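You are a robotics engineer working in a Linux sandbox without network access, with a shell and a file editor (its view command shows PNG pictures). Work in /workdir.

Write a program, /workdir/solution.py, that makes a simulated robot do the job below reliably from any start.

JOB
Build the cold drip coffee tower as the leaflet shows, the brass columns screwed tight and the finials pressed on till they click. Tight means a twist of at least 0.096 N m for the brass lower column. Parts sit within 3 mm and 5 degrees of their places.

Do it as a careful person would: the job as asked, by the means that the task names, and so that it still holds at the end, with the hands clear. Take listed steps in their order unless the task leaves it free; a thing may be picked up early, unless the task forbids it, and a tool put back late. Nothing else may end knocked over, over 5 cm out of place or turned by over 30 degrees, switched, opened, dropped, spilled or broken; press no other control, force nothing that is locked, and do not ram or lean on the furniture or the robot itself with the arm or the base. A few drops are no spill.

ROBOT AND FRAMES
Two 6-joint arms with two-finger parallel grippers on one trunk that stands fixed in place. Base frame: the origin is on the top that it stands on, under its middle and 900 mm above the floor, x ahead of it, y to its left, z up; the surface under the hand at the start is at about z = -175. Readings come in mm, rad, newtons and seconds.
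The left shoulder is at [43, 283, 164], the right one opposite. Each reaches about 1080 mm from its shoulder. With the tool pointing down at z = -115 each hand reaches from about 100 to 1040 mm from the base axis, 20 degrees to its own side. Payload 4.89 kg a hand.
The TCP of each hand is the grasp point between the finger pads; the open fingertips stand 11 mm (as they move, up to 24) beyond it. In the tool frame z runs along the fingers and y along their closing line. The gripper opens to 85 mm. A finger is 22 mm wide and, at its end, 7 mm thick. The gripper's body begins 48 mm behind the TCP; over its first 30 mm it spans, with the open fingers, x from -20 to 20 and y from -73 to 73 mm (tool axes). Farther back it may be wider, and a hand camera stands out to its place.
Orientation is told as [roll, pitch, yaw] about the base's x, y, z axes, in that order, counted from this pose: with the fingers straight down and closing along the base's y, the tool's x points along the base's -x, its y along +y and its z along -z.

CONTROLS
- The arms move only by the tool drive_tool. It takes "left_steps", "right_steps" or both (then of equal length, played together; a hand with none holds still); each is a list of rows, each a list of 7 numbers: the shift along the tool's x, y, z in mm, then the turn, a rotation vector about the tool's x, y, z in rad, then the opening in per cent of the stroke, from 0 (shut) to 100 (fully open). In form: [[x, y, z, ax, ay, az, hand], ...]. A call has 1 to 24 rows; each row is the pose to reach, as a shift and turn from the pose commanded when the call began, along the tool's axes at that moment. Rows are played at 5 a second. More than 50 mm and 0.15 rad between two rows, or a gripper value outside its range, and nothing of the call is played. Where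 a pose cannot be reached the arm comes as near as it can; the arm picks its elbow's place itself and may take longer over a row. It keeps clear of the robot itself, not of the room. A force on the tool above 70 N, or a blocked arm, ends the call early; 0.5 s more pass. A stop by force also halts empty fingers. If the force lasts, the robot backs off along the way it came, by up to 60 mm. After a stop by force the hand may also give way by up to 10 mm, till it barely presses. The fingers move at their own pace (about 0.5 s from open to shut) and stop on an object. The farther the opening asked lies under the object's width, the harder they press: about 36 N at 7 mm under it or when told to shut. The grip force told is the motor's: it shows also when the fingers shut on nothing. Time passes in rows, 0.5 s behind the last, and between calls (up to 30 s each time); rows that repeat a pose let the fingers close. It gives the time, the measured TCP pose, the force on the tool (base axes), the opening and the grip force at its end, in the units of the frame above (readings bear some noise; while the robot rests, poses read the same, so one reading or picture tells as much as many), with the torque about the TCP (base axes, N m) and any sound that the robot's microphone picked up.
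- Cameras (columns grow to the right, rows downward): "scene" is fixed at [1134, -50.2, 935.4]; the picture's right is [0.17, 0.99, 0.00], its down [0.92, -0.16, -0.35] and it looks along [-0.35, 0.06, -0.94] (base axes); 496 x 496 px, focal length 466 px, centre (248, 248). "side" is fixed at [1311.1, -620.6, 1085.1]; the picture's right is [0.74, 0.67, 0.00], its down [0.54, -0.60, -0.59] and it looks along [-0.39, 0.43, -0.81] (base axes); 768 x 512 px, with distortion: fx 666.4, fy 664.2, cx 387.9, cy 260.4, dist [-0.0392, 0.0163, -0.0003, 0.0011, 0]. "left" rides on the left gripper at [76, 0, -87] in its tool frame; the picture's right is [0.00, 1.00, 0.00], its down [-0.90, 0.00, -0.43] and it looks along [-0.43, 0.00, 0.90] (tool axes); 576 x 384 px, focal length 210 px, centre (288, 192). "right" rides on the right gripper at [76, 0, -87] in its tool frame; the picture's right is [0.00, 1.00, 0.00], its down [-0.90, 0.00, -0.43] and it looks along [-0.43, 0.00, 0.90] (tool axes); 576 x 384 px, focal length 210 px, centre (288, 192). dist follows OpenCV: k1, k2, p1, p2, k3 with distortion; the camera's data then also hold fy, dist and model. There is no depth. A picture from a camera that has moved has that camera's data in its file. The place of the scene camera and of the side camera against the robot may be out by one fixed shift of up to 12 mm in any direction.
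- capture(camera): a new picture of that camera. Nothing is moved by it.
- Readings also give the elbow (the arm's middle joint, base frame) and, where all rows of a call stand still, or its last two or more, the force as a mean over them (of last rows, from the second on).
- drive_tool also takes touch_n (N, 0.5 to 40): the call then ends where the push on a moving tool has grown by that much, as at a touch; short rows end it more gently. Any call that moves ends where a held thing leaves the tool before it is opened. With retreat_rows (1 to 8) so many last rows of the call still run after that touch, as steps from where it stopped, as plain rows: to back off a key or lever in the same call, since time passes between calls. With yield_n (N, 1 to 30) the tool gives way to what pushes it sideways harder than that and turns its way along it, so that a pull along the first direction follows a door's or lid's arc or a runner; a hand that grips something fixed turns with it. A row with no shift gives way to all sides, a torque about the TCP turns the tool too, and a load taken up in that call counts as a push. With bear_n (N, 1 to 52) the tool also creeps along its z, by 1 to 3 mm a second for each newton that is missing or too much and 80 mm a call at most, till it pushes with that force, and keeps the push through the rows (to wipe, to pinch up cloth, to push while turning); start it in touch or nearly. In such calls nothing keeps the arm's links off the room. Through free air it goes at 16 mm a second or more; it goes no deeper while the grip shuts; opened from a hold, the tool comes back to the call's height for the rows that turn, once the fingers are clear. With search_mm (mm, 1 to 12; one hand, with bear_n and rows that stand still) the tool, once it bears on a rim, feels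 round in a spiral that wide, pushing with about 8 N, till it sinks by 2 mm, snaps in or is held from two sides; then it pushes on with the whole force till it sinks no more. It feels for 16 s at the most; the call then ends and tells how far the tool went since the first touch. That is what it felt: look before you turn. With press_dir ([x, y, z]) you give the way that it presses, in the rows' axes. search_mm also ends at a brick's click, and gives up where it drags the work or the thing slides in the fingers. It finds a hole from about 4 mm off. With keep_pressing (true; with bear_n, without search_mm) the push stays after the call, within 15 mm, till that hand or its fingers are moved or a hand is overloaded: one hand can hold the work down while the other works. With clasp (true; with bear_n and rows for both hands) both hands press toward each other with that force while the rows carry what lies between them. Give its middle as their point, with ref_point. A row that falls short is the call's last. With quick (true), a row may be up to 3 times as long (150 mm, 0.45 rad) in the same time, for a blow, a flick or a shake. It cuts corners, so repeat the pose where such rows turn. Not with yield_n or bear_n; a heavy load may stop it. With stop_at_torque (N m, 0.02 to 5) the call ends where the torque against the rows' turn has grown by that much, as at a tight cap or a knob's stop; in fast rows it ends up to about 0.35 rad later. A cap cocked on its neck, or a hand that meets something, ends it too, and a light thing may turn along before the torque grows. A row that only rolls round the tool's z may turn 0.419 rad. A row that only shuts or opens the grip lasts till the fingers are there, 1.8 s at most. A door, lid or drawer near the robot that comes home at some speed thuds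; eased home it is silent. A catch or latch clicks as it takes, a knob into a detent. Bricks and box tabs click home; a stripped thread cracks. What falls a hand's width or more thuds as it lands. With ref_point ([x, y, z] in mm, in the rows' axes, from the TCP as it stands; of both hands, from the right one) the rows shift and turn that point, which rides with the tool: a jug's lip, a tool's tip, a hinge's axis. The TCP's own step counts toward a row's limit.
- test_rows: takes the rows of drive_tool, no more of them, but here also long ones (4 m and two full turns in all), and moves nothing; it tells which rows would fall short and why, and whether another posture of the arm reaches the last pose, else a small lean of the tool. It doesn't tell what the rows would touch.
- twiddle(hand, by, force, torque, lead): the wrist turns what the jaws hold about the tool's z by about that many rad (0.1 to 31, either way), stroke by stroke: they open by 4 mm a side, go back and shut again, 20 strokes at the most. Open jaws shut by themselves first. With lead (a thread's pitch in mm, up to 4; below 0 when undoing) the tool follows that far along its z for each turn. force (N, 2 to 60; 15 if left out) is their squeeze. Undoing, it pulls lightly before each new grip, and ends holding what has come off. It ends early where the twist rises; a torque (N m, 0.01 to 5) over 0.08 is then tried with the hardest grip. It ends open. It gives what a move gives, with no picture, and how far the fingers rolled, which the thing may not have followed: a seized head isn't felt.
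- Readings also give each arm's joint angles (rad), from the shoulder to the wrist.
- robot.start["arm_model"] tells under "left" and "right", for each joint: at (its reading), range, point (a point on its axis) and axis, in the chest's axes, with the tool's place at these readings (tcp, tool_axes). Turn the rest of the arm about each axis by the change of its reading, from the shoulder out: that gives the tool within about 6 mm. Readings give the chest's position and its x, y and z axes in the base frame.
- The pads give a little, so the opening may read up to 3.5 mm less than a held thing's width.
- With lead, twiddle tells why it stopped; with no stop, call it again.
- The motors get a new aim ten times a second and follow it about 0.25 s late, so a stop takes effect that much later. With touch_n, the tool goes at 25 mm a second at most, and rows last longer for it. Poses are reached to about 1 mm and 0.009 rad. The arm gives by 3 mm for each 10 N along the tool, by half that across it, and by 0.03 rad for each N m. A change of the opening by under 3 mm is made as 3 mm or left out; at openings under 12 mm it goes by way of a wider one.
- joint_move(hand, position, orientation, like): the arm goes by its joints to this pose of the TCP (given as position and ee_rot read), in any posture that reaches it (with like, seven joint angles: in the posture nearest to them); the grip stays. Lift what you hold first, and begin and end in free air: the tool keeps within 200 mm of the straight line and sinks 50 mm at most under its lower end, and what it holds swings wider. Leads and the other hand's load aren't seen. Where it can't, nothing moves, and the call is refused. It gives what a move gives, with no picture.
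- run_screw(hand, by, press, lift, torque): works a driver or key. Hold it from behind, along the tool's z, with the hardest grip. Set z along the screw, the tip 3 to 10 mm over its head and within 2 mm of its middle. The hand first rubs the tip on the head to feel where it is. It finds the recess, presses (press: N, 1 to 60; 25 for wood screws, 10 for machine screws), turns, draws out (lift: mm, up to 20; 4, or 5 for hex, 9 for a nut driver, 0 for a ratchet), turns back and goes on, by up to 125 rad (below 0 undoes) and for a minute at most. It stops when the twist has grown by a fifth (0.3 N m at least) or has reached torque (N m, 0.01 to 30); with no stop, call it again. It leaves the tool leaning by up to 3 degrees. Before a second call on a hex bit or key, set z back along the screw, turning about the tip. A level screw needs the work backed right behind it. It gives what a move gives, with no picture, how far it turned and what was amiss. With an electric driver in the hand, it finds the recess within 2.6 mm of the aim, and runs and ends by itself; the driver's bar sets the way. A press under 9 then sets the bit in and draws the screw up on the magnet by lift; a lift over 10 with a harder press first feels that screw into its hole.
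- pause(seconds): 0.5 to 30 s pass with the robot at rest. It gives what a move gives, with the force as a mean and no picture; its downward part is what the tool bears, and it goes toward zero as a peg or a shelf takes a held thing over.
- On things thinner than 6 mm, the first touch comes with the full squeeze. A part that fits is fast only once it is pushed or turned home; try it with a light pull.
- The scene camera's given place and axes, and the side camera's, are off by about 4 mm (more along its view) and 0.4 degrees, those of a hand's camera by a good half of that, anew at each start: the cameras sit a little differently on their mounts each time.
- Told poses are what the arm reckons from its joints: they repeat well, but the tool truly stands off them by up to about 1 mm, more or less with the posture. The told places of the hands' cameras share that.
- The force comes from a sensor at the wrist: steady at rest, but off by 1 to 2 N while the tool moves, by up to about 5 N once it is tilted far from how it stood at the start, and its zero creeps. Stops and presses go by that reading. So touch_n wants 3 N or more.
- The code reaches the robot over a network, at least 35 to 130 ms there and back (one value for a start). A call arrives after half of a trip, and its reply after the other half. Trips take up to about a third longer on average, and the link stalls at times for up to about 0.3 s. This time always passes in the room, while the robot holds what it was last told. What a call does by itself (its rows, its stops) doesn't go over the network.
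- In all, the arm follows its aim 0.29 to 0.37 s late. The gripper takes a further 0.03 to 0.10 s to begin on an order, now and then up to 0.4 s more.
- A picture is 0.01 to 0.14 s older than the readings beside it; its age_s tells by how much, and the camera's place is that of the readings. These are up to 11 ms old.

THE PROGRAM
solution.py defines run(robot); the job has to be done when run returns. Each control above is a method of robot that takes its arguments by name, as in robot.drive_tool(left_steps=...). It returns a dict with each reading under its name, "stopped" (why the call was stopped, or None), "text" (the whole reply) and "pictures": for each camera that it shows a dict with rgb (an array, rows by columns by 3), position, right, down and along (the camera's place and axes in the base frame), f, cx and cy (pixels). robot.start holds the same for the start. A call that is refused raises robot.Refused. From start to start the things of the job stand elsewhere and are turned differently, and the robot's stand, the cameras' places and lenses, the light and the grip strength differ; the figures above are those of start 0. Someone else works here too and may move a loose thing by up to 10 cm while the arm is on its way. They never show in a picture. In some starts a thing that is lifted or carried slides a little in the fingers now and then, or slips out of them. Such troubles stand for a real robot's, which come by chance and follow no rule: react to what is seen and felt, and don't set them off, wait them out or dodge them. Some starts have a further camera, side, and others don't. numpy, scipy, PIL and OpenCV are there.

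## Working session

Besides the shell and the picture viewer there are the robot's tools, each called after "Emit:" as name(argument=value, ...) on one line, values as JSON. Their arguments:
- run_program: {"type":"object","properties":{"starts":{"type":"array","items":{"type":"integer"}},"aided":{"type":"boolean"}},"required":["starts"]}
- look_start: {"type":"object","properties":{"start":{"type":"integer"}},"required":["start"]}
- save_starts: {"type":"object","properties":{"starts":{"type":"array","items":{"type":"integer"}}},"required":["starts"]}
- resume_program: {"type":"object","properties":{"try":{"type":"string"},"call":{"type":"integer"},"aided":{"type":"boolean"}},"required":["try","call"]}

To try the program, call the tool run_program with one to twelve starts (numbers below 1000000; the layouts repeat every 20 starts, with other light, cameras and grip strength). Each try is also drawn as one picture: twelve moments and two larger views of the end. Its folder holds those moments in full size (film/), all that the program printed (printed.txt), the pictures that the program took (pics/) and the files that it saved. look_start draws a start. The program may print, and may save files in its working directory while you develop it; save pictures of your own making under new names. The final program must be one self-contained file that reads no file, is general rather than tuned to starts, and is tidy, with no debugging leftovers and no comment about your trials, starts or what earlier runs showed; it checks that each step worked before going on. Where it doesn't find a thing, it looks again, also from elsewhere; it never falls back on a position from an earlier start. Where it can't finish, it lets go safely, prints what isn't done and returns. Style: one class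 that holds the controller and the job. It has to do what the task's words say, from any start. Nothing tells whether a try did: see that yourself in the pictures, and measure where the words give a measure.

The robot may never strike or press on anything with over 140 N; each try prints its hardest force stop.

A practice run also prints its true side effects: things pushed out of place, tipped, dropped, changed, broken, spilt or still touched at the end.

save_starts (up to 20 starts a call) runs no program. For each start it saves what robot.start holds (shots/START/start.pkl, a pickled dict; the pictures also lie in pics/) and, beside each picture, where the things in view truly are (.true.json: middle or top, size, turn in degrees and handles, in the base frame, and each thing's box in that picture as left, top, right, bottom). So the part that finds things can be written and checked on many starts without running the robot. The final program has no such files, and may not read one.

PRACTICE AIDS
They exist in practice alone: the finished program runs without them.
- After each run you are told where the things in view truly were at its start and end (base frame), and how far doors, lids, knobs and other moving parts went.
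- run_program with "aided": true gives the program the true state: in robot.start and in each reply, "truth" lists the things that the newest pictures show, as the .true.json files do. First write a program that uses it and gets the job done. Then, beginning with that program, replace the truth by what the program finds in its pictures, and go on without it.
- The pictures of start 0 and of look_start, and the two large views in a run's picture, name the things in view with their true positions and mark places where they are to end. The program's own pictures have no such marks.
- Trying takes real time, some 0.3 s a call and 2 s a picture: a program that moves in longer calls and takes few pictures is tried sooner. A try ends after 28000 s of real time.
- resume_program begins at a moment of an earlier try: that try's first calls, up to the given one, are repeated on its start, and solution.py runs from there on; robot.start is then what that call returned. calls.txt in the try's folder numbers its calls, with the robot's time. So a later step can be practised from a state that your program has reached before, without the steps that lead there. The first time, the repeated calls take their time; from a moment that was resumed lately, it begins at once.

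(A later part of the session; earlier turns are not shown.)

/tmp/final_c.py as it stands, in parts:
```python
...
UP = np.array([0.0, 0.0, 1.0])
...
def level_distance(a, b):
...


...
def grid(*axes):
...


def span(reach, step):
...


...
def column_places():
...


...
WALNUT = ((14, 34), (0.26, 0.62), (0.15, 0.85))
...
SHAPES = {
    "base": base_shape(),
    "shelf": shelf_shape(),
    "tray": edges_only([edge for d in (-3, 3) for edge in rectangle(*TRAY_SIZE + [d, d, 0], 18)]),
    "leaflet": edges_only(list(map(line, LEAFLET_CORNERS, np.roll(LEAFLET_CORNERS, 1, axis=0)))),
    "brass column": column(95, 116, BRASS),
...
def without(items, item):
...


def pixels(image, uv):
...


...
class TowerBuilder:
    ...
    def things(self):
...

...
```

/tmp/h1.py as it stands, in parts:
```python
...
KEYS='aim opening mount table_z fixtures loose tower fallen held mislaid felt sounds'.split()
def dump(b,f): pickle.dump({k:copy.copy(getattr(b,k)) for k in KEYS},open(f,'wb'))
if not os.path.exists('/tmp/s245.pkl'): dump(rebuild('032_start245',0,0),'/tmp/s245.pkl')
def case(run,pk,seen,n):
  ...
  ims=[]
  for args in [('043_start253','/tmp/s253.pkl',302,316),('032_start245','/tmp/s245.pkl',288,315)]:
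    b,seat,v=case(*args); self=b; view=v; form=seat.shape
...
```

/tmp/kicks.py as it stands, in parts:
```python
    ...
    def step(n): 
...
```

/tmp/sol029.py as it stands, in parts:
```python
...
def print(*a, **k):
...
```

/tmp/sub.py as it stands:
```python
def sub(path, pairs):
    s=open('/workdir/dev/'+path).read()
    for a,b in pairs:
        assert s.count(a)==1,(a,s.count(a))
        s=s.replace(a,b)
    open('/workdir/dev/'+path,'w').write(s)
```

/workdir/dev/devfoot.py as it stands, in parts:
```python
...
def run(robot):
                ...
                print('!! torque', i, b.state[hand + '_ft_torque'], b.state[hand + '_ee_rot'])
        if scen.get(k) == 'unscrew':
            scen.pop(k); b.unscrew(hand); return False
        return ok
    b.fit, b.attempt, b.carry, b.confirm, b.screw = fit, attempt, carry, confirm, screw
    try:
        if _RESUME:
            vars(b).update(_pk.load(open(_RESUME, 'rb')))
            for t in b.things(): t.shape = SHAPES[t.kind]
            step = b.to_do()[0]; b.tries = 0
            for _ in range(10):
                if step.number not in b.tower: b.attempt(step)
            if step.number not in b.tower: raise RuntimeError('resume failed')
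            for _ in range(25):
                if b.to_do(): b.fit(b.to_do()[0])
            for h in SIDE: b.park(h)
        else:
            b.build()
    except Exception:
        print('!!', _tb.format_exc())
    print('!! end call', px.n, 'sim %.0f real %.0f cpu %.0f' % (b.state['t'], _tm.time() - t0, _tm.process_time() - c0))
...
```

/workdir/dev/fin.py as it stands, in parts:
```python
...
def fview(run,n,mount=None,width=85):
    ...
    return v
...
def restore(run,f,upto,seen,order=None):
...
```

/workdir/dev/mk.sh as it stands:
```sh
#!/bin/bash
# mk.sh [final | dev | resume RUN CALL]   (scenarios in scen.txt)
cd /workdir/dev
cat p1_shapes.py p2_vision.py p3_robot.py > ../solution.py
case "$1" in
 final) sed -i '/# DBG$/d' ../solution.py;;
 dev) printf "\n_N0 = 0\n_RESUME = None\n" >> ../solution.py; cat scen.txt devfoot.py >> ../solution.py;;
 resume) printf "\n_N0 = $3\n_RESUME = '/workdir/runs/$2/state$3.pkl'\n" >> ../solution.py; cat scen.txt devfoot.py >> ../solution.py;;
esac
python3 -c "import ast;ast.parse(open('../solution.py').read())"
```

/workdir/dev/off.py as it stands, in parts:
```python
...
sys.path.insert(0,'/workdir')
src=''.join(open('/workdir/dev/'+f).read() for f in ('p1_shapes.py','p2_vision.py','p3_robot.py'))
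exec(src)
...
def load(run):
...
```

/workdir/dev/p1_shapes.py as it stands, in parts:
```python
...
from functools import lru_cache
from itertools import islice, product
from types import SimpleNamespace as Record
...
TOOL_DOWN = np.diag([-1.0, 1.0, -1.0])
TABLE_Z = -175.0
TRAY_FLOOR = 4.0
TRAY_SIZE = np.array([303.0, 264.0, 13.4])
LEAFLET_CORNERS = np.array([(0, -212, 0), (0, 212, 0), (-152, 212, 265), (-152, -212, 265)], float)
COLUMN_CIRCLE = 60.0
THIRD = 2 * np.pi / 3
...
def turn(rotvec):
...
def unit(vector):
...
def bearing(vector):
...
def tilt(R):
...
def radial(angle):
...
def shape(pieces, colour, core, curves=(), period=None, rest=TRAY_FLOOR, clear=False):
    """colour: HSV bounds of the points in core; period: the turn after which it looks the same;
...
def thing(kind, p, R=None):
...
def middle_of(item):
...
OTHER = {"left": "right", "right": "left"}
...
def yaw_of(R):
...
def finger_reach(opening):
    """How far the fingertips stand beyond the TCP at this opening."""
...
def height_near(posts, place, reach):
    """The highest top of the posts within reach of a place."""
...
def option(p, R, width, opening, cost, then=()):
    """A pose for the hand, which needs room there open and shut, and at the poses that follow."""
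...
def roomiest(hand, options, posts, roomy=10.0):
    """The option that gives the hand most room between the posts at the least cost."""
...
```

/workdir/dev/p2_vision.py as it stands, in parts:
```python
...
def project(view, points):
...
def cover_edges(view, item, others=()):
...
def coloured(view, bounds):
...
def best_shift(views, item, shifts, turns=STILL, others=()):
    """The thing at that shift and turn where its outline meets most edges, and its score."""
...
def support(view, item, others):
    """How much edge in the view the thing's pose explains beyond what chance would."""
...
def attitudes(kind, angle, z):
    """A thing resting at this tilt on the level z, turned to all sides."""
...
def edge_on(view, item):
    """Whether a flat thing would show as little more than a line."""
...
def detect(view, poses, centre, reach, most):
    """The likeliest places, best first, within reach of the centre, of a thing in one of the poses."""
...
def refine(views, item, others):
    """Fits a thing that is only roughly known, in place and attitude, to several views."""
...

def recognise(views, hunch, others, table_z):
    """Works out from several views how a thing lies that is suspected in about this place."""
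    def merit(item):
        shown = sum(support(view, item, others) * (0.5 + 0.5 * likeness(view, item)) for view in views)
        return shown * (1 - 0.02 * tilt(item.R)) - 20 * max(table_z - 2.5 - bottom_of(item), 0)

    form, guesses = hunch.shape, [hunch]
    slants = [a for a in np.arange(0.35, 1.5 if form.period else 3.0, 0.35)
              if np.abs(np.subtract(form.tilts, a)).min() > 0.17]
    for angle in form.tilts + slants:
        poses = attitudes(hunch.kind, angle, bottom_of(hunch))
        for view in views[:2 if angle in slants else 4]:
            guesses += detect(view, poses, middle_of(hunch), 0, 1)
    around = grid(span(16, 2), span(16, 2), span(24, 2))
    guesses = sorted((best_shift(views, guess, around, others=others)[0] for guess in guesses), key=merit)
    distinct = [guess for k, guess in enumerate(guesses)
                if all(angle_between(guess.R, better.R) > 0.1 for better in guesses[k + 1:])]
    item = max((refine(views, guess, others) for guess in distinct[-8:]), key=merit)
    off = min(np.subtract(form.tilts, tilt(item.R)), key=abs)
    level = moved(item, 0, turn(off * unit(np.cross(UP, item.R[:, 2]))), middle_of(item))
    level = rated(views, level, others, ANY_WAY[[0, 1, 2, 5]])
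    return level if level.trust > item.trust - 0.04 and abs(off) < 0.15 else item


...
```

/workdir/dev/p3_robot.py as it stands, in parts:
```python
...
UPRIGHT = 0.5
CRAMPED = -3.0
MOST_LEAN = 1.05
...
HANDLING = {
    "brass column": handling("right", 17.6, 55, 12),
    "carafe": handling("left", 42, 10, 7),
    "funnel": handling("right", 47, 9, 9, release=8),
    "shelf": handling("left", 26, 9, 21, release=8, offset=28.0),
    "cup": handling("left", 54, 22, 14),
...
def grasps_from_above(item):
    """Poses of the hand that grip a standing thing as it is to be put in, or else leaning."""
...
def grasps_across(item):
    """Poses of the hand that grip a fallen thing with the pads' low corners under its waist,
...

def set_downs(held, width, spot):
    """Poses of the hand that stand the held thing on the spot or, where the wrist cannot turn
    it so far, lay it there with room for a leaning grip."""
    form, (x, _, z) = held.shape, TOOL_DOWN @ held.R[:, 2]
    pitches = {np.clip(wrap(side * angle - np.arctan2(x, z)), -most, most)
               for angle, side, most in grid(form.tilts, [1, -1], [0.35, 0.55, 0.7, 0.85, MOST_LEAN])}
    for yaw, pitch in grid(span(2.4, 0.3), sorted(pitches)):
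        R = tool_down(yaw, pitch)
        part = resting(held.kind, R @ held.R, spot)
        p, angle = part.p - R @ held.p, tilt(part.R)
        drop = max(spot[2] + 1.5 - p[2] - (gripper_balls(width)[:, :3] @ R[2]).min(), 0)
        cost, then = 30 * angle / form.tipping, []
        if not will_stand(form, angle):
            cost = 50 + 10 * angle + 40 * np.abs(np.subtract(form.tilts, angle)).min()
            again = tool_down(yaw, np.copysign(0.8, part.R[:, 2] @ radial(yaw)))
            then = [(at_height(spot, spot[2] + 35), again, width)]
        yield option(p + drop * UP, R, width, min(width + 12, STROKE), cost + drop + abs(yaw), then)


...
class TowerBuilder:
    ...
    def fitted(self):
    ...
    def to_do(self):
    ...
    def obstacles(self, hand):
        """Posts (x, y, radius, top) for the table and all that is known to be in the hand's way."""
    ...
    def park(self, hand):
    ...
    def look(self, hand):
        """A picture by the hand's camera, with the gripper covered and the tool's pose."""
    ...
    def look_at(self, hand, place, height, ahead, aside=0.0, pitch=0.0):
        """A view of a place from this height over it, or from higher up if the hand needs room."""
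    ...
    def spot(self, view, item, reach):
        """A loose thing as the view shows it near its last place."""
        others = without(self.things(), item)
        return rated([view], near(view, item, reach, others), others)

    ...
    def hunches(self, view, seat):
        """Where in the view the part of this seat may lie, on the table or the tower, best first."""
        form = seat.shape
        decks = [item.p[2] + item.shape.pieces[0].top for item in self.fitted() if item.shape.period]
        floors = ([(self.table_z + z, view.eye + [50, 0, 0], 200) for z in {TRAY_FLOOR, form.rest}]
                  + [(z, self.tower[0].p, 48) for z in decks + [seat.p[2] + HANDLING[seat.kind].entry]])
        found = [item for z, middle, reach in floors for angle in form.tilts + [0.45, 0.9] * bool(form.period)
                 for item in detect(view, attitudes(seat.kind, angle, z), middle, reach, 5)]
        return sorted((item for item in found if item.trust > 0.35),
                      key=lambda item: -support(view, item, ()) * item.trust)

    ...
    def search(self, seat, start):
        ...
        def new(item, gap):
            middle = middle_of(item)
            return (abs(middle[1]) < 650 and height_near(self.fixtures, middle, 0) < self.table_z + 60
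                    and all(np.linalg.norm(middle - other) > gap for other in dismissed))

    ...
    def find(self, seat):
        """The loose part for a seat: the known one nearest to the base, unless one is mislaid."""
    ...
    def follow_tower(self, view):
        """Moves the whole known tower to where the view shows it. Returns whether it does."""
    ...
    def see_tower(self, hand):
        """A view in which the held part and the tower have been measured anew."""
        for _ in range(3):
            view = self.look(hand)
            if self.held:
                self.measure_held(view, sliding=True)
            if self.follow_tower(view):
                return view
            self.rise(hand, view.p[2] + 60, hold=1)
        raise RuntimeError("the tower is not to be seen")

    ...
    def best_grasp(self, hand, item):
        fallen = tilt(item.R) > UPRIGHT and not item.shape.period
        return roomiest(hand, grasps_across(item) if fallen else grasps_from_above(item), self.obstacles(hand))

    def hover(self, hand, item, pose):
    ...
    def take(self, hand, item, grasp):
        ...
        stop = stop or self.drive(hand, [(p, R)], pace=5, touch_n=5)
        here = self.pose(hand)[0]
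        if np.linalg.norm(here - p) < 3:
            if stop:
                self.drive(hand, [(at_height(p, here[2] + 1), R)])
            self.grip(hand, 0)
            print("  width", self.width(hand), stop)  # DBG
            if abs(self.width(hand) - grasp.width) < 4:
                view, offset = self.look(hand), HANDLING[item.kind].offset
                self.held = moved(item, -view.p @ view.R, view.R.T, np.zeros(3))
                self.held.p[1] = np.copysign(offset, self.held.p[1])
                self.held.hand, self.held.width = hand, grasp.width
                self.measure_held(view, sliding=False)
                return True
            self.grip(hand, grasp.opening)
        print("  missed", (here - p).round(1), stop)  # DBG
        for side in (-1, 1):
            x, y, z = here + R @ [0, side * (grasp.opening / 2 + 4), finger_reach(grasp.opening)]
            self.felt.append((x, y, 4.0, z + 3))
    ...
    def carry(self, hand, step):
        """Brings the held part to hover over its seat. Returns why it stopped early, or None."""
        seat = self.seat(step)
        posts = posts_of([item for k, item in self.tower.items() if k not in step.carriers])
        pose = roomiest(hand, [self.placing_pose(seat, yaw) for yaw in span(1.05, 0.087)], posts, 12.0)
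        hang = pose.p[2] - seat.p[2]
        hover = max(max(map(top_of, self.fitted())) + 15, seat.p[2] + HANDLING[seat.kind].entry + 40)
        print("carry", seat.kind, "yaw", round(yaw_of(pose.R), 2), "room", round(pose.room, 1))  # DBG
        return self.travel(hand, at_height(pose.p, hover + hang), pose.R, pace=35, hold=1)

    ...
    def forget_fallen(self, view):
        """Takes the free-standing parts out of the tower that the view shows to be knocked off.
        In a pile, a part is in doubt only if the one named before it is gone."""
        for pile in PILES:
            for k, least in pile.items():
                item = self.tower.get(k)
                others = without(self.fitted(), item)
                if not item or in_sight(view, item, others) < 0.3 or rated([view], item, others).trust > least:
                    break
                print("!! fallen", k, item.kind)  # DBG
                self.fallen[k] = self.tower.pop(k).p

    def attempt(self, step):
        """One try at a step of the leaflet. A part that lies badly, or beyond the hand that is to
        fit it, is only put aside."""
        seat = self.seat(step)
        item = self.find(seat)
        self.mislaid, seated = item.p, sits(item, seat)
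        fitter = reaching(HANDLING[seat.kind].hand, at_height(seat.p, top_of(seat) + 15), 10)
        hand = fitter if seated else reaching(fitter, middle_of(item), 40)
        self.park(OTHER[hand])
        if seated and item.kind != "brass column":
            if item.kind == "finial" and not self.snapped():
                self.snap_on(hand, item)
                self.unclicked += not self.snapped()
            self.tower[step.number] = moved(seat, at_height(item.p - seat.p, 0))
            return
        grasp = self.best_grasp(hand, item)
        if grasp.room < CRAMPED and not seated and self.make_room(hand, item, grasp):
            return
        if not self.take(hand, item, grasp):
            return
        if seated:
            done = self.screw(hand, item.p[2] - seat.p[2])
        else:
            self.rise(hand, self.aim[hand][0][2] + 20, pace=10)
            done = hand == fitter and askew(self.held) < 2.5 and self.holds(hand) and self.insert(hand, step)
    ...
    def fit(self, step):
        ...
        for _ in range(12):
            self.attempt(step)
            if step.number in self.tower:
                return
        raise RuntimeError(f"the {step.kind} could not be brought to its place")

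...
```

View /tmp/a.png

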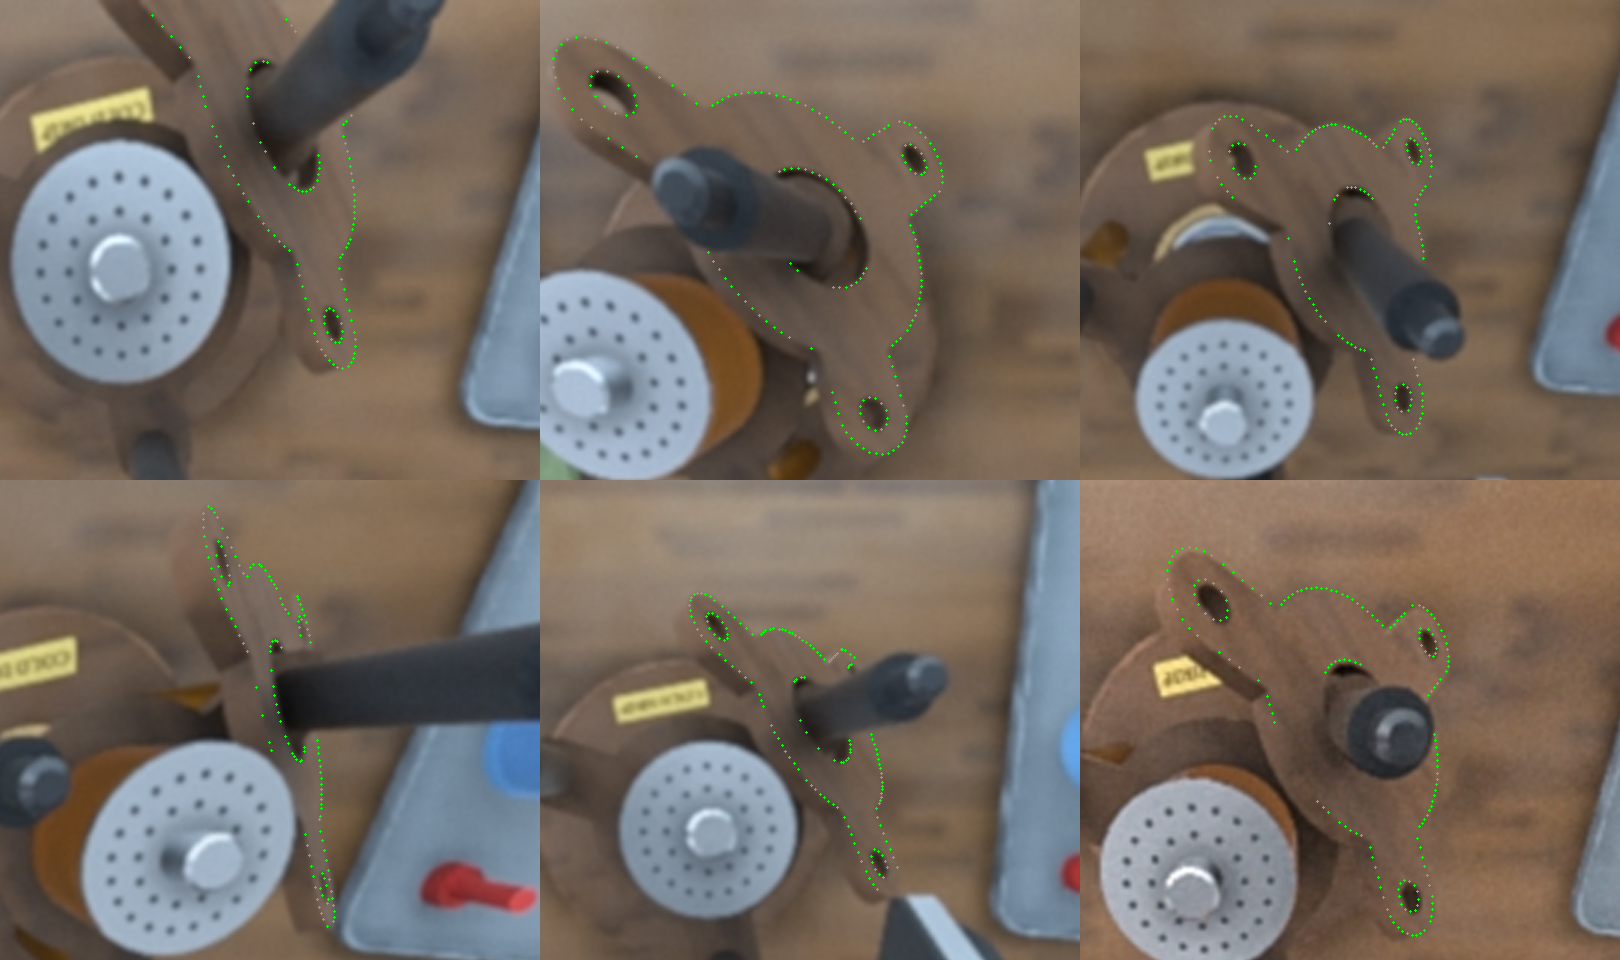

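```bash
cd /workdir; cat > /tmp/h4.py <<'E'
__name__='x'
exec(open('/tmp/h1.py').read())
from itertools import combinations
def dark_spots(views, centre, most):
    """Places around the centre where most of the views show a small dark spot in walnut."""
    cells = centre + grid(span(120, 2.5), span(120, 2.5), span(150, 2.5))
    darkness = []
    for view in views:
        light = np.log(view.lab[..., 0] + 5)
        spots = cv2.morphologyEx(cv2.GaussianBlur(light, (0, 0), 1.2), cv2.MORPH_BLACKHAT, np.ones((1,1),np.uint8)) if 0 else cv2.GaussianBlur(light, (0, 0), 6) - cv2.GaussianBlur(light, (0, 0), 2)
        walnut = cv2.GaussianBlur(np.float32(coloured(view, WALNUT)), (0, 0), 6)
        darkness.append(pixels(np.clip(spots,0,0.25) * view.free * (walnut > 0.6), project(view, cells)))
        view.sp=np.clip(spots,0,0.25) * view.free * (walnut > 0.6)
    darkness, found = np.mean(darkness, axis=0), []
    for _ in range(most):
        found.append(cells[darkness.argmax()]); print(found[-1].round(),darkness.max().round(3))
        darkness[np.linalg.norm(cells - found[-1], axis=1) < 12] = 0
    return found
run='032_start245'
b,seat,v=case(run,'/tmp/s245.pkl',288,315)
others=[i for i in b.things() if level_distance(i.p,seat.p)<200]
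views=[fview(run,n,b.mount) for n in range(303,312,2)]
for view, other in product(views, others): cover_edges(view, other, without(others, other))
p,R=pickle.load(open('/tmp/hook2.pkl','rb')); print((p+(column_places()+4*UP)@R.T).round())
t=time.time(); F=dark_spots(views,seat.p,14); print(time.time()-t)
cv2.imwrite('/tmp/a.png',np.vstack([np.hstack([np.uint8(w.sp*1000) for w in views[:3]]),np.hstack([np.uint8(w.sp*1000) for w in views[2:]])]))
E
python3 /tmp/h4.py | grep -v stock
```

```text
  tower [-1.3 -1.4  0. ] 0.003 0.76
[[ 796.  -22.  -41.]
 [ 716.  -10. -106.]
 [ 712.  -83.  -32.]]
[747. -73. -29.] 0.212
[794. -20. -34.] 0.208
[797. -18. -46.] 0.195
[709. -80. -31.] 0.183
[ 732.  -33. -104.] 0.18
[744. -73. -41.] 0.179
[ 749.  -50. -106.] 0.159
[739. -40. -69.] 0.158
[ 732.  -28. -121.] 0.155
[742. -45. -51.] 0.152
[752. -25. -66.] 0.151
[739. -30. -94.] 0.15
[747. -65. -51.] 0.15
[777. -50. -36.] 0.15
0.9722492694854736
```

View /tmp/a.png

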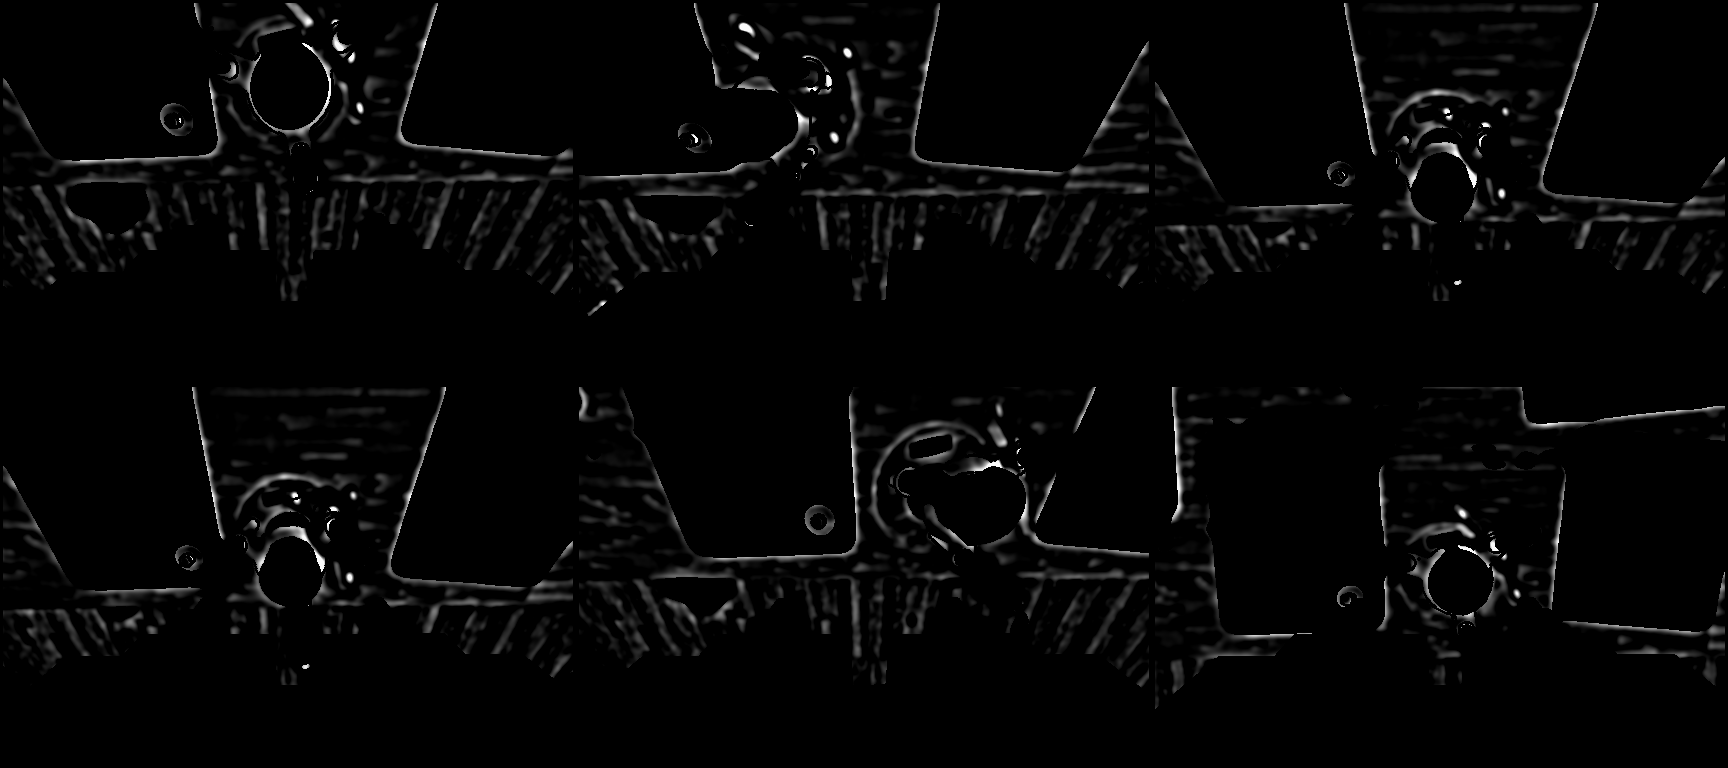

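```bash
cd /workdir; cat > /tmp/e2.py <<'E'
exec(open('/tmp/sub.py').read())
sub('p1_shapes.py',[('from itertools import islice, product','from itertools import combinations, islice, product')])
sub('p2_vision.py',[
('''def recognise(views, hunch, others, table_z):
''','''def dark_spots(view):
    """How much each pixel looks like the middle of a small dark hole in walnut."""
    light = cv2.GaussianBlur(np.log(view.lab[..., 0] + 5), (0, 0), 2.5)
    uu, vv, uv = (cv2.Sobel(light, cv2.CV_32F, *order) for order in ((2, 0), (0, 2), (1, 1)))
    walnut = cv2.GaussianBlur(np.float32(coloured(view, WALNUT)), (0, 0), 6) > 0.6
    return np.clip(uu + vv - np.hypot(uu - vv, 2 * uv), 0, 0.06) * walnut * view.free


def shelves_by_holes(views, centre):
    """Poses of a shelf around the centre, whatever it rests on, that put two of its arms' holes
    on dark spots."""
    cells = centre + grid(span(120, 2.5), span(120, 2.5), span(150, 2.5))
    darkness, spots = sum(pixels(dark_spots(view), project(view, cells)) for view in views), []
    for _ in range(10):
        spots.append(cells[darkness.argmax()])
        darkness[np.linalg.norm(cells - spots[-1], axis=1) < 15] = 0
    for a, b in combinations(spots, 2):
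        if abs(np.linalg.norm(b - a) - np.sqrt(3) * COLUMN_CIRCLE) < 6:
            side, poses = unit(b - a), []
            for way, angle in grid([1, -1], span(1.5, 0.1)):
                arm = turn(angle * side) @ unit(np.cross(way * side, UP))
                R = np.column_stack([arm, way * side, np.cross(arm, way * side)])
                poses.append(thing("shelf", (a + b) / 2 + R @ [COLUMN_CIRCLE / 2, 0, -6], R))
            yield max(poses, key=lambda pose: best_shift(views, pose, grid(*[span(4, 2)] * 3))[1])


def recognise(views, hunch, others, table_z):
'''),
('''    form, guesses = hunch.shape, [hunch]
''','''    form, guesses = hunch.shape, [hunch]
    if hunch.kind == "shelf":
        guesses += shelves_by_holes(views, middle_of(hunch))
'''),
])
E
python3 /tmp/e2.py; cat > /tmp/h5.py <<'E'
__name__='x'
exec(open('/tmp/h1.py').read())
def rep(it,views,others): print(middle_of(it).round(),round(np.degrees(tilt(it.R))),round(np.degrees(bearing(it.R[:,2]))),round(getattr(it,'trust',0),2),[round(support(w,it,others)) for w in views])
for run,pk,seen,n,ns,centre in [('032_start245','/tmp/s245.pkl',288,315,range(303,312,2),None),('043_start253','/tmp/s253.pkl',302,316,range(329,338,2),np.array([780,150,-110.]))]:
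    b,seat,v=case(run,pk,seen,n)
    h=seat if centre is None else thing('shelf',centre)
    others=[i for i in b.things() if level_distance(i.p,h.p)<200]
    views=[fview(run,n,b.mount) for n in ns]
    for view, other in product(views, others): cover_edges(view, other, without(others, other))
    cells = h.p + grid(span(120, 2.5), span(120, 2.5), span(150, 2.5))
    darkness= sum(pixels(dark_spots(view), project(view, cells)) for view in views)
    for _ in range(10):
        s=cells[darkness.argmax()]; print(s.round(),darkness.max().round(3)); darkness[np.linalg.norm(cells - s, axis=1) < 15] = 0
    t=time.time()
    for it in shelves_by_holes(views,h.p): rep(it,views,others)
    print(time.time()-t); t=time.time()
    rep(recognise(views,h,others,b.table_z),views,others); print(time.time()-t)
E
python3 /tmp/h5.py | grep -v stock
```

```text
  tower [-1.3 -1.4  0. ] 0.003 0.76
[792. -20. -34.] 0.265
[797. -18. -49.] 0.232
[709. -83. -26.] 0.226
[747. -73. -26.] 0.218
[724. -45. -56.] 0.211
[ 732.  -28. -121.] 0.208
[739. -38. -74.] 0.185
[732. -73. -31.] 0.18
[739. -28. -99.] 0.18
[774. -50. -31.] 0.175
[739. -39. -55.] 52 124 0 [-25, -15, -14, -24, -21]
[744. -44. -64.] 72 125 0 [-14, -30, -25, -12, -8]
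[765. -35. -71.] 65 128 0 [-23, -33, -25, -2, -9]
[757. -36. -69.] 68 127 0 [-25, -36, -18, 1, -11]
[730. -58. -70.] 66 120 0 [-15, -32, -33, -11, -16]
6.362221717834473
[742. -38. -60.] 51 122 0.61 [29, 66, 19, 23, 24]
25.421914100646973
  tower [ 0.5 -0.2  0. ] 0.005 0.77
  gone valve [ 836.8  203.8 -169.7]
[798. 218. -98.] 0.18
[ 722.  155. -172.] 0.179
[795. 210. -80.] 0.161
[735.  50.  40.] 0.159
[ 805.  230. -108.] 0.147
[ 792.  118. -178.] 0.132
[ 892.  268. -172.] 0.13
[ 852.  145. -172.] 0.122
[ 805.   30. -152.] 0.12
[ 805.   38. -132.] 0.12
0.6787137985229492
[ 799.  144. -109.] 80 90 0.0 [16, -24, 4, -8, 26]
8.972501516342163
```

```bash
cd /workdir; cat > /tmp/e3.py <<'E'
exec(open('/tmp/sub.py').read())
sub('p3_robot.py',[
('''def set_downs(held, width, spot):
''','''def grasps_by_arm(shelf):
    """Poses of the hand that grip a shelf across one of its arms, only to put it aside."""
    normal, width = shelf.R[:, 2], 26.8
    for k, side, slant in grid([0, 1, 2], [1, -1], np.arange(-0.45, 2.0, 0.3)):
        out = shelf.R @ radial(k * THIRD)
        y, z = side * np.cross(normal, out), -np.cos(slant) * normal - np.sin(slant) * out
        R = np.column_stack([np.cross(y, z), y, z])
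        lean, roll = tilt(R @ TOOL_DOWN), abs(y[2])
        if lean < MOST_LEAN:
            yield option(shelf.p + 4 * normal + 57 * out + (6 - finger_reach(width)) * z, R, width,
                         width + 15 + 40 * roll, 50 + abs(yaw_of(R)) + 6 * lean + 4 * abs(slant) + 15 * roll)


def grasps(item):
    upright = tilt(item.R) < UPRIGHT
    if item.kind == "shelf":
        return [*grasps_by_arm(item), *(grasps_from_above(item) if upright else ())]
    return grasps_from_above(item) if upright else grasps_across(item)


def set_downs(held, width, spot):
'''),
('''        fallen = tilt(item.R) > UPRIGHT and not item.shape.period
        return roomiest(hand, grasps_across(item) if fallen else grasps_from_above(item), self.obstacles(hand))
''','''        return roomiest(hand, grasps(item), self.obstacles(hand))
'''),
('''                view, offset = self.look(hand), HANDLING[item.kind].offset
''','''                view = self.look(hand)
'''),
('''np.copysign(offset, self.held.p[1])''','''(item.p - p) @ R[:, 1]'''),
('''        found = [item for z, middle, reach in floors for angle in form.tilts + [0.45, 0.9] * bool(form.period)
                 for item in detect(view, attitudes(seat.kind, angle, z), middle, reach, 5)]
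        return sorted((item for item in found if item.trust > 0.35),
''','''        tilts = np.arange(0, 1.5, 0.35) if form.period else form.tilts
        found = [item for (z, middle, reach), angle in product(floors, tilts)
                 for item in detect(view, attitudes(seat.kind, angle, z), middle, reach, 5)]
        if form.period:
            found.sort(key=lambda item: -support(view, item, ()))
            found = [refine([view], item, ()) for item in found[:20]]
        return sorted((item for item in found if item.trust > 0.35 and not edge_on(view, item)),
'''),
('''            return (abs(middle[1]) < 650 and height_near(self.fixtures, middle, 0) < self.table_z + 60
''','''            return (middle[0] < TABLE_END[0] and abs(middle[1]) < TABLE_END[1]
                    and height_near(self.fixtures, middle, 0) < self.table_z + 60
'''),
('''                others = without(self.fitted(), item)
                if not item or''','''                others = without(self.things(), item)
                if not item or'''),
('''    def attempt(self, step):
''','''    def knocked_off(self, hand, stray):
        """Whether a part that went astray has knocked others off the tower. It then has to wait."""
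        self.loose.append(stray)
        view = self.look_at(hand, self.tower[0].p + 180 * UP, 150, -0.2)
        if self.follow_tower(view):
            self.forget_fallen(view)
        if not self.fallen:
            self.loose.pop()
        return bool(self.fallen)

    def attempt(self, step):
'''),
('''        seat = self.seat(step)
        item = self.find(seat)
''','''        seat, lost = self.seat(step), self.mislaid is not None
        item = self.find(seat)
'''),
('''        grasp = self.best_grasp(hand, item)
        if grasp.room < CRAMPED and not seated''','''        if lost and item.kind == "shelf" and self.knocked_off(fitter, item):
            return
        self.park(OTHER[hand])
        grasp = self.best_grasp(hand, item)
        if grasp.room < CRAMPED and not seated'''),
('''            if step.number in self.tower:
                return
''','''            if step not in self.to_do()[:1]:
                return
'''),
])
sub('p1_shapes.py',[('''TABLE_Z = -175.0
''','''TABLE_Z = -175.0
TABLE_END = (930.0, 650.0)
''')])
E
python3 /tmp/e3.py; grep -n "park(OTHER" dev/p3_robot.py; sed -n '/def attempt/,/def fit(/p' dev/p3_robot.py
```

```text
309:        self.park(OTHER[hand])
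640:        self.park(OTHER[hand])
818:        self.park(OTHER[hand])
827:        self.park(OTHER[hand])
    def attempt(self, step):
        """One try at a step of the leaflet. A part that lies badly, or beyond the hand that is to
        fit it, is only put aside."""
        seat, lost = self.seat(step), self.mislaid is not None
        item = self.find(seat)
        self.mislaid, seated = item.p, sits(item, seat)
        fitter = reaching(HANDLING[seat.kind].hand, at_height(seat.p, top_of(seat) + 15), 10)
        hand = fitter if seated else reaching(fitter, middle_of(item), 40)
        self.park(OTHER[hand])
        if seated and item.kind != "brass column":
            if item.kind == "finial" and not self.snapped():
                self.snap_on(hand, item)
                self.unclicked += not self.snapped()
            self.tower[step.number] = moved(seat, at_height(item.p - seat.p, 0))
            return
        if lost and item.kind == "shelf" and self.knocked_off(fitter, item):
            return
        self.park(OTHER[hand])
        grasp = self.best_grasp(hand, item)
        if grasp.room < CRAMPED and not seated and self.make_room(hand, item, grasp):
            return
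        if not self.take(hand, item, grasp):
            return
        if seated:
            done = self.screw(hand, item.p[2] - seat.p[2])
        else:
            self.rise(hand, self.aim[hand][0][2] + 20, pace=10)
            done = hand == fitter and askew(self.held) < 2.5 and self.holds(hand) and self.insert(hand, step)
        if not done:
            self.put_aside(hand)
            return
        seat = self.seat(step)
        self.let_go(hand, seat)
        if seat.kind == "finial":
            self.snap_on(hand, seat)
        self.confirm(hand, step, seat)

    def fit(self, step):
```

```bash
cd /workdir; cat > /tmp/e4.py <<'E'
exec(open('/tmp/sub.py').read())
sub('p3_robot.py',[('''self.knocked_off(fitter, item):
            return
        self.park(OTHER[hand])
''','''self.knocked_off(hand, item):
            return
''')])
sub('p2_vision.py',[('0, 0.06) * walnut','0, 0.1) * walnut')])
sub('devfoot.py',[('''            for t in b.things(): t.shape = SHAPES[t.kind]
''','''            for t in b.things(): t.shape = SHAPES[t.kind]
            if isinstance(b.mislaid, str): b.mislaid = b.aim[b.mislaid][0]
'''),('''                if step.number not in b.tower: b.attempt(step)
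            if step.number not in b.tower: raise''','''                if step in b.to_do()[:1]: b.attempt(step)
            if step in b.to_do()[:1]: raise''')])
E
python3 /tmp/e4.py; python3 /tmp/h5.py | grep -v stock | head -22; sed -n 256,272p runs/032_start245/calls.txt | tr '\n' ';'
cat > /tmp/mkstate.py <<'E'
__name__='x'
exec(open('/tmp/h1.py').read())
for run,pk,seen,call in [('043_start253','/tmp/s253.pkl',302,281),('032_start245','/tmp/s245.pkl',288,268)]:
    b=restore(run,pk,12,seen); b.loose=[i for i in b.loose if i.kind!='shelf']; b.mislaid='left'
    pickle.dump({k:getattr(b,k) for k in KEYS if k not in('aim','opening')},open(f'/workdir/runs/{run}/state{call}.pkl','wb'))
E
python3 /tmp/mkstate.py
```

```text
  tower [-1.3 -1.4  0. ] 0.003 0.76
[792. -20. -39.] 0.4
[747. -70. -36.] 0.327
[709. -83. -26.] 0.31
[727. -48. -51.] 0.281
[ 732.  -28. -119.] 0.261
[752. -25. -69.] 0.247
[797.  -8. -71.] 0.243
[739. -28. -99.] 0.241
[732. -50. -29.] 0.241
[732. -70. -31.] 0.24
[738. -40. -57.] 52 122 0 [-16, -30, -14, -19, -21]
[745. -44. -64.] 71 124 0 [-14, -30, -24, -9, -8]
[751. -43. -78.] 76 127 0 [-6, -27, -17, -2, -4]
4.136617183685303
[742. -38. -60.] 51 122 0.61 [29, 66, 19, 23, 24]
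21.625043869018555
  tower [ 0.5 -0.2  0. ] 0.005 0.77
  gone valve [ 836.8  203.8 -169.7]
[798. 218. -98.] 0.245
[735.  50.  40.] 0.239
[795. 210. -80.] 0.2
256 671.1 s drive_tool;257 671.2 s capture;258 674.7 s drive_tool;259 678.3 s drive_tool;260 678.4 s capture;261 679.4 s drive_tool;262 681.5 s drive_tool;263 683.0 s drive_tool;264 683.0 s capture;265 684.2 s drive_tool;266 688.4 s drive_tool;267 689.2 s drive_tool;268 691.3 s drive_tool;269 695.6 s drive_tool;270 699.4 s drive_tool;271 699.4 s capture;272 701.4 s drive_tool;  tower [ 0.5 -0.2  0. ] 0.005 0.77
  tower [-1.3 -1.4  0. ] 0.003 0.76
```

```bash
cd /workdir; dev/mk.sh resume 043_start253 281
```

```text
(no output)
```

Emit:
resume_program(try="043_start253", call=281)

```text
start 253: the program ran to its end; ended at 1275 s after 207 calls; force stops 0; side effects: none; picture: runs/049_start253/film.png
truly, at the start (base frame, mm): coffee tower base middle [768.0, -15.0, -159.0], turned -166.0 degrees; small coffee carafe middle [636.0, 390.0, -138.0], turned 85.0 degrees; carafe funnel middle [750.0, -380.0, -161.0], turned 90.0 degrees; black upper column middle [675.0, -375.0, -122.0], turned 90.0 degrees; black upper column middle [675.0, -290.0, -122.0], turned 90.0 degrees; black upper column middle [675.0, -205.0, -122.0], turned 90.0 degrees; walnut tower shelf middle [639.0, 249.0, -155.0], turned 85.0 degrees; walnut tower shelf middle [792.0, 346.0, -155.0], turned 85.0 degrees; amber grounds cup middle [710.0, 384.0, -141.0], turned 85.0 degrees; white filter disc middle [820.0, -375.0, -155.0], turned 90.0 degrees; steel drip spreader middle [820.0, -290.0, -159.0], turned 90.0 degrees; blue water chamber middle [766.0, 208.0, -136.0], turned 85.0 degrees; red drip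 valve middle [839.0, 202.0, -149.0], turned 85.0 degrees; walnut chamber lid middle [820.0, -205.0, -158.0], turned 90.0 degrees; brass lower column middle [605.0, -375.0, -113.0], turned 90.0 degrees; brass lower column middle [605.0, -290.0, -113.0], turned 90.0 degrees
truly, at the end (base frame, mm): coffee tower base middle [769.0, -15.0, -159.0], turned -165.0 degrees; small coffee carafe middle [768.0, -15.0, -122.0], turned 59.0 degrees; carafe funnel middle [769.0, -15.0, -88.0], turned 137.0 degrees; black upper column middle [711.0, 0.0, -3.0], turned 90.0 degrees; black upper column middle [811.0, 27.0, -3.0], turned 100.0 degrees; black upper column middle [784.0, -73.0, -3.0], turned 105.0 degrees; walnut tower shelf middle [753.0, -11.0, -56.0], turned 75.0 degrees; walnut tower shelf middle [754.0, -11.0, 32.0], turned -105.0 degrees; amber grounds cup middle [769.0, -15.0, -36.0], turned 88.0 degrees; white filter disc middle [769.0, -15.0, -32.0], turned 85.0 degrees; steel drip spreader middle [768.0, -16.0, -1.0], turned 91.0 degrees; blue water chamber middle [769.0, -15.0, 57.0], turned 86.0 degrees; red drip valve middle [769.0, -15.0, 62.0], turned 83.0 degrees; walnut chamber lid middle [769.0, -15.0, 99.0], turned 90.0 degrees; brass lower column middle [711.0, 0.0, -97.0], turned 96.0 degrees; brass lower column middle [811.0, 27.0, -97.0], turned 96.0 degrees
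!! layout -1 {}
!! end call 488 sim 1275 real 914 cpu 198
```

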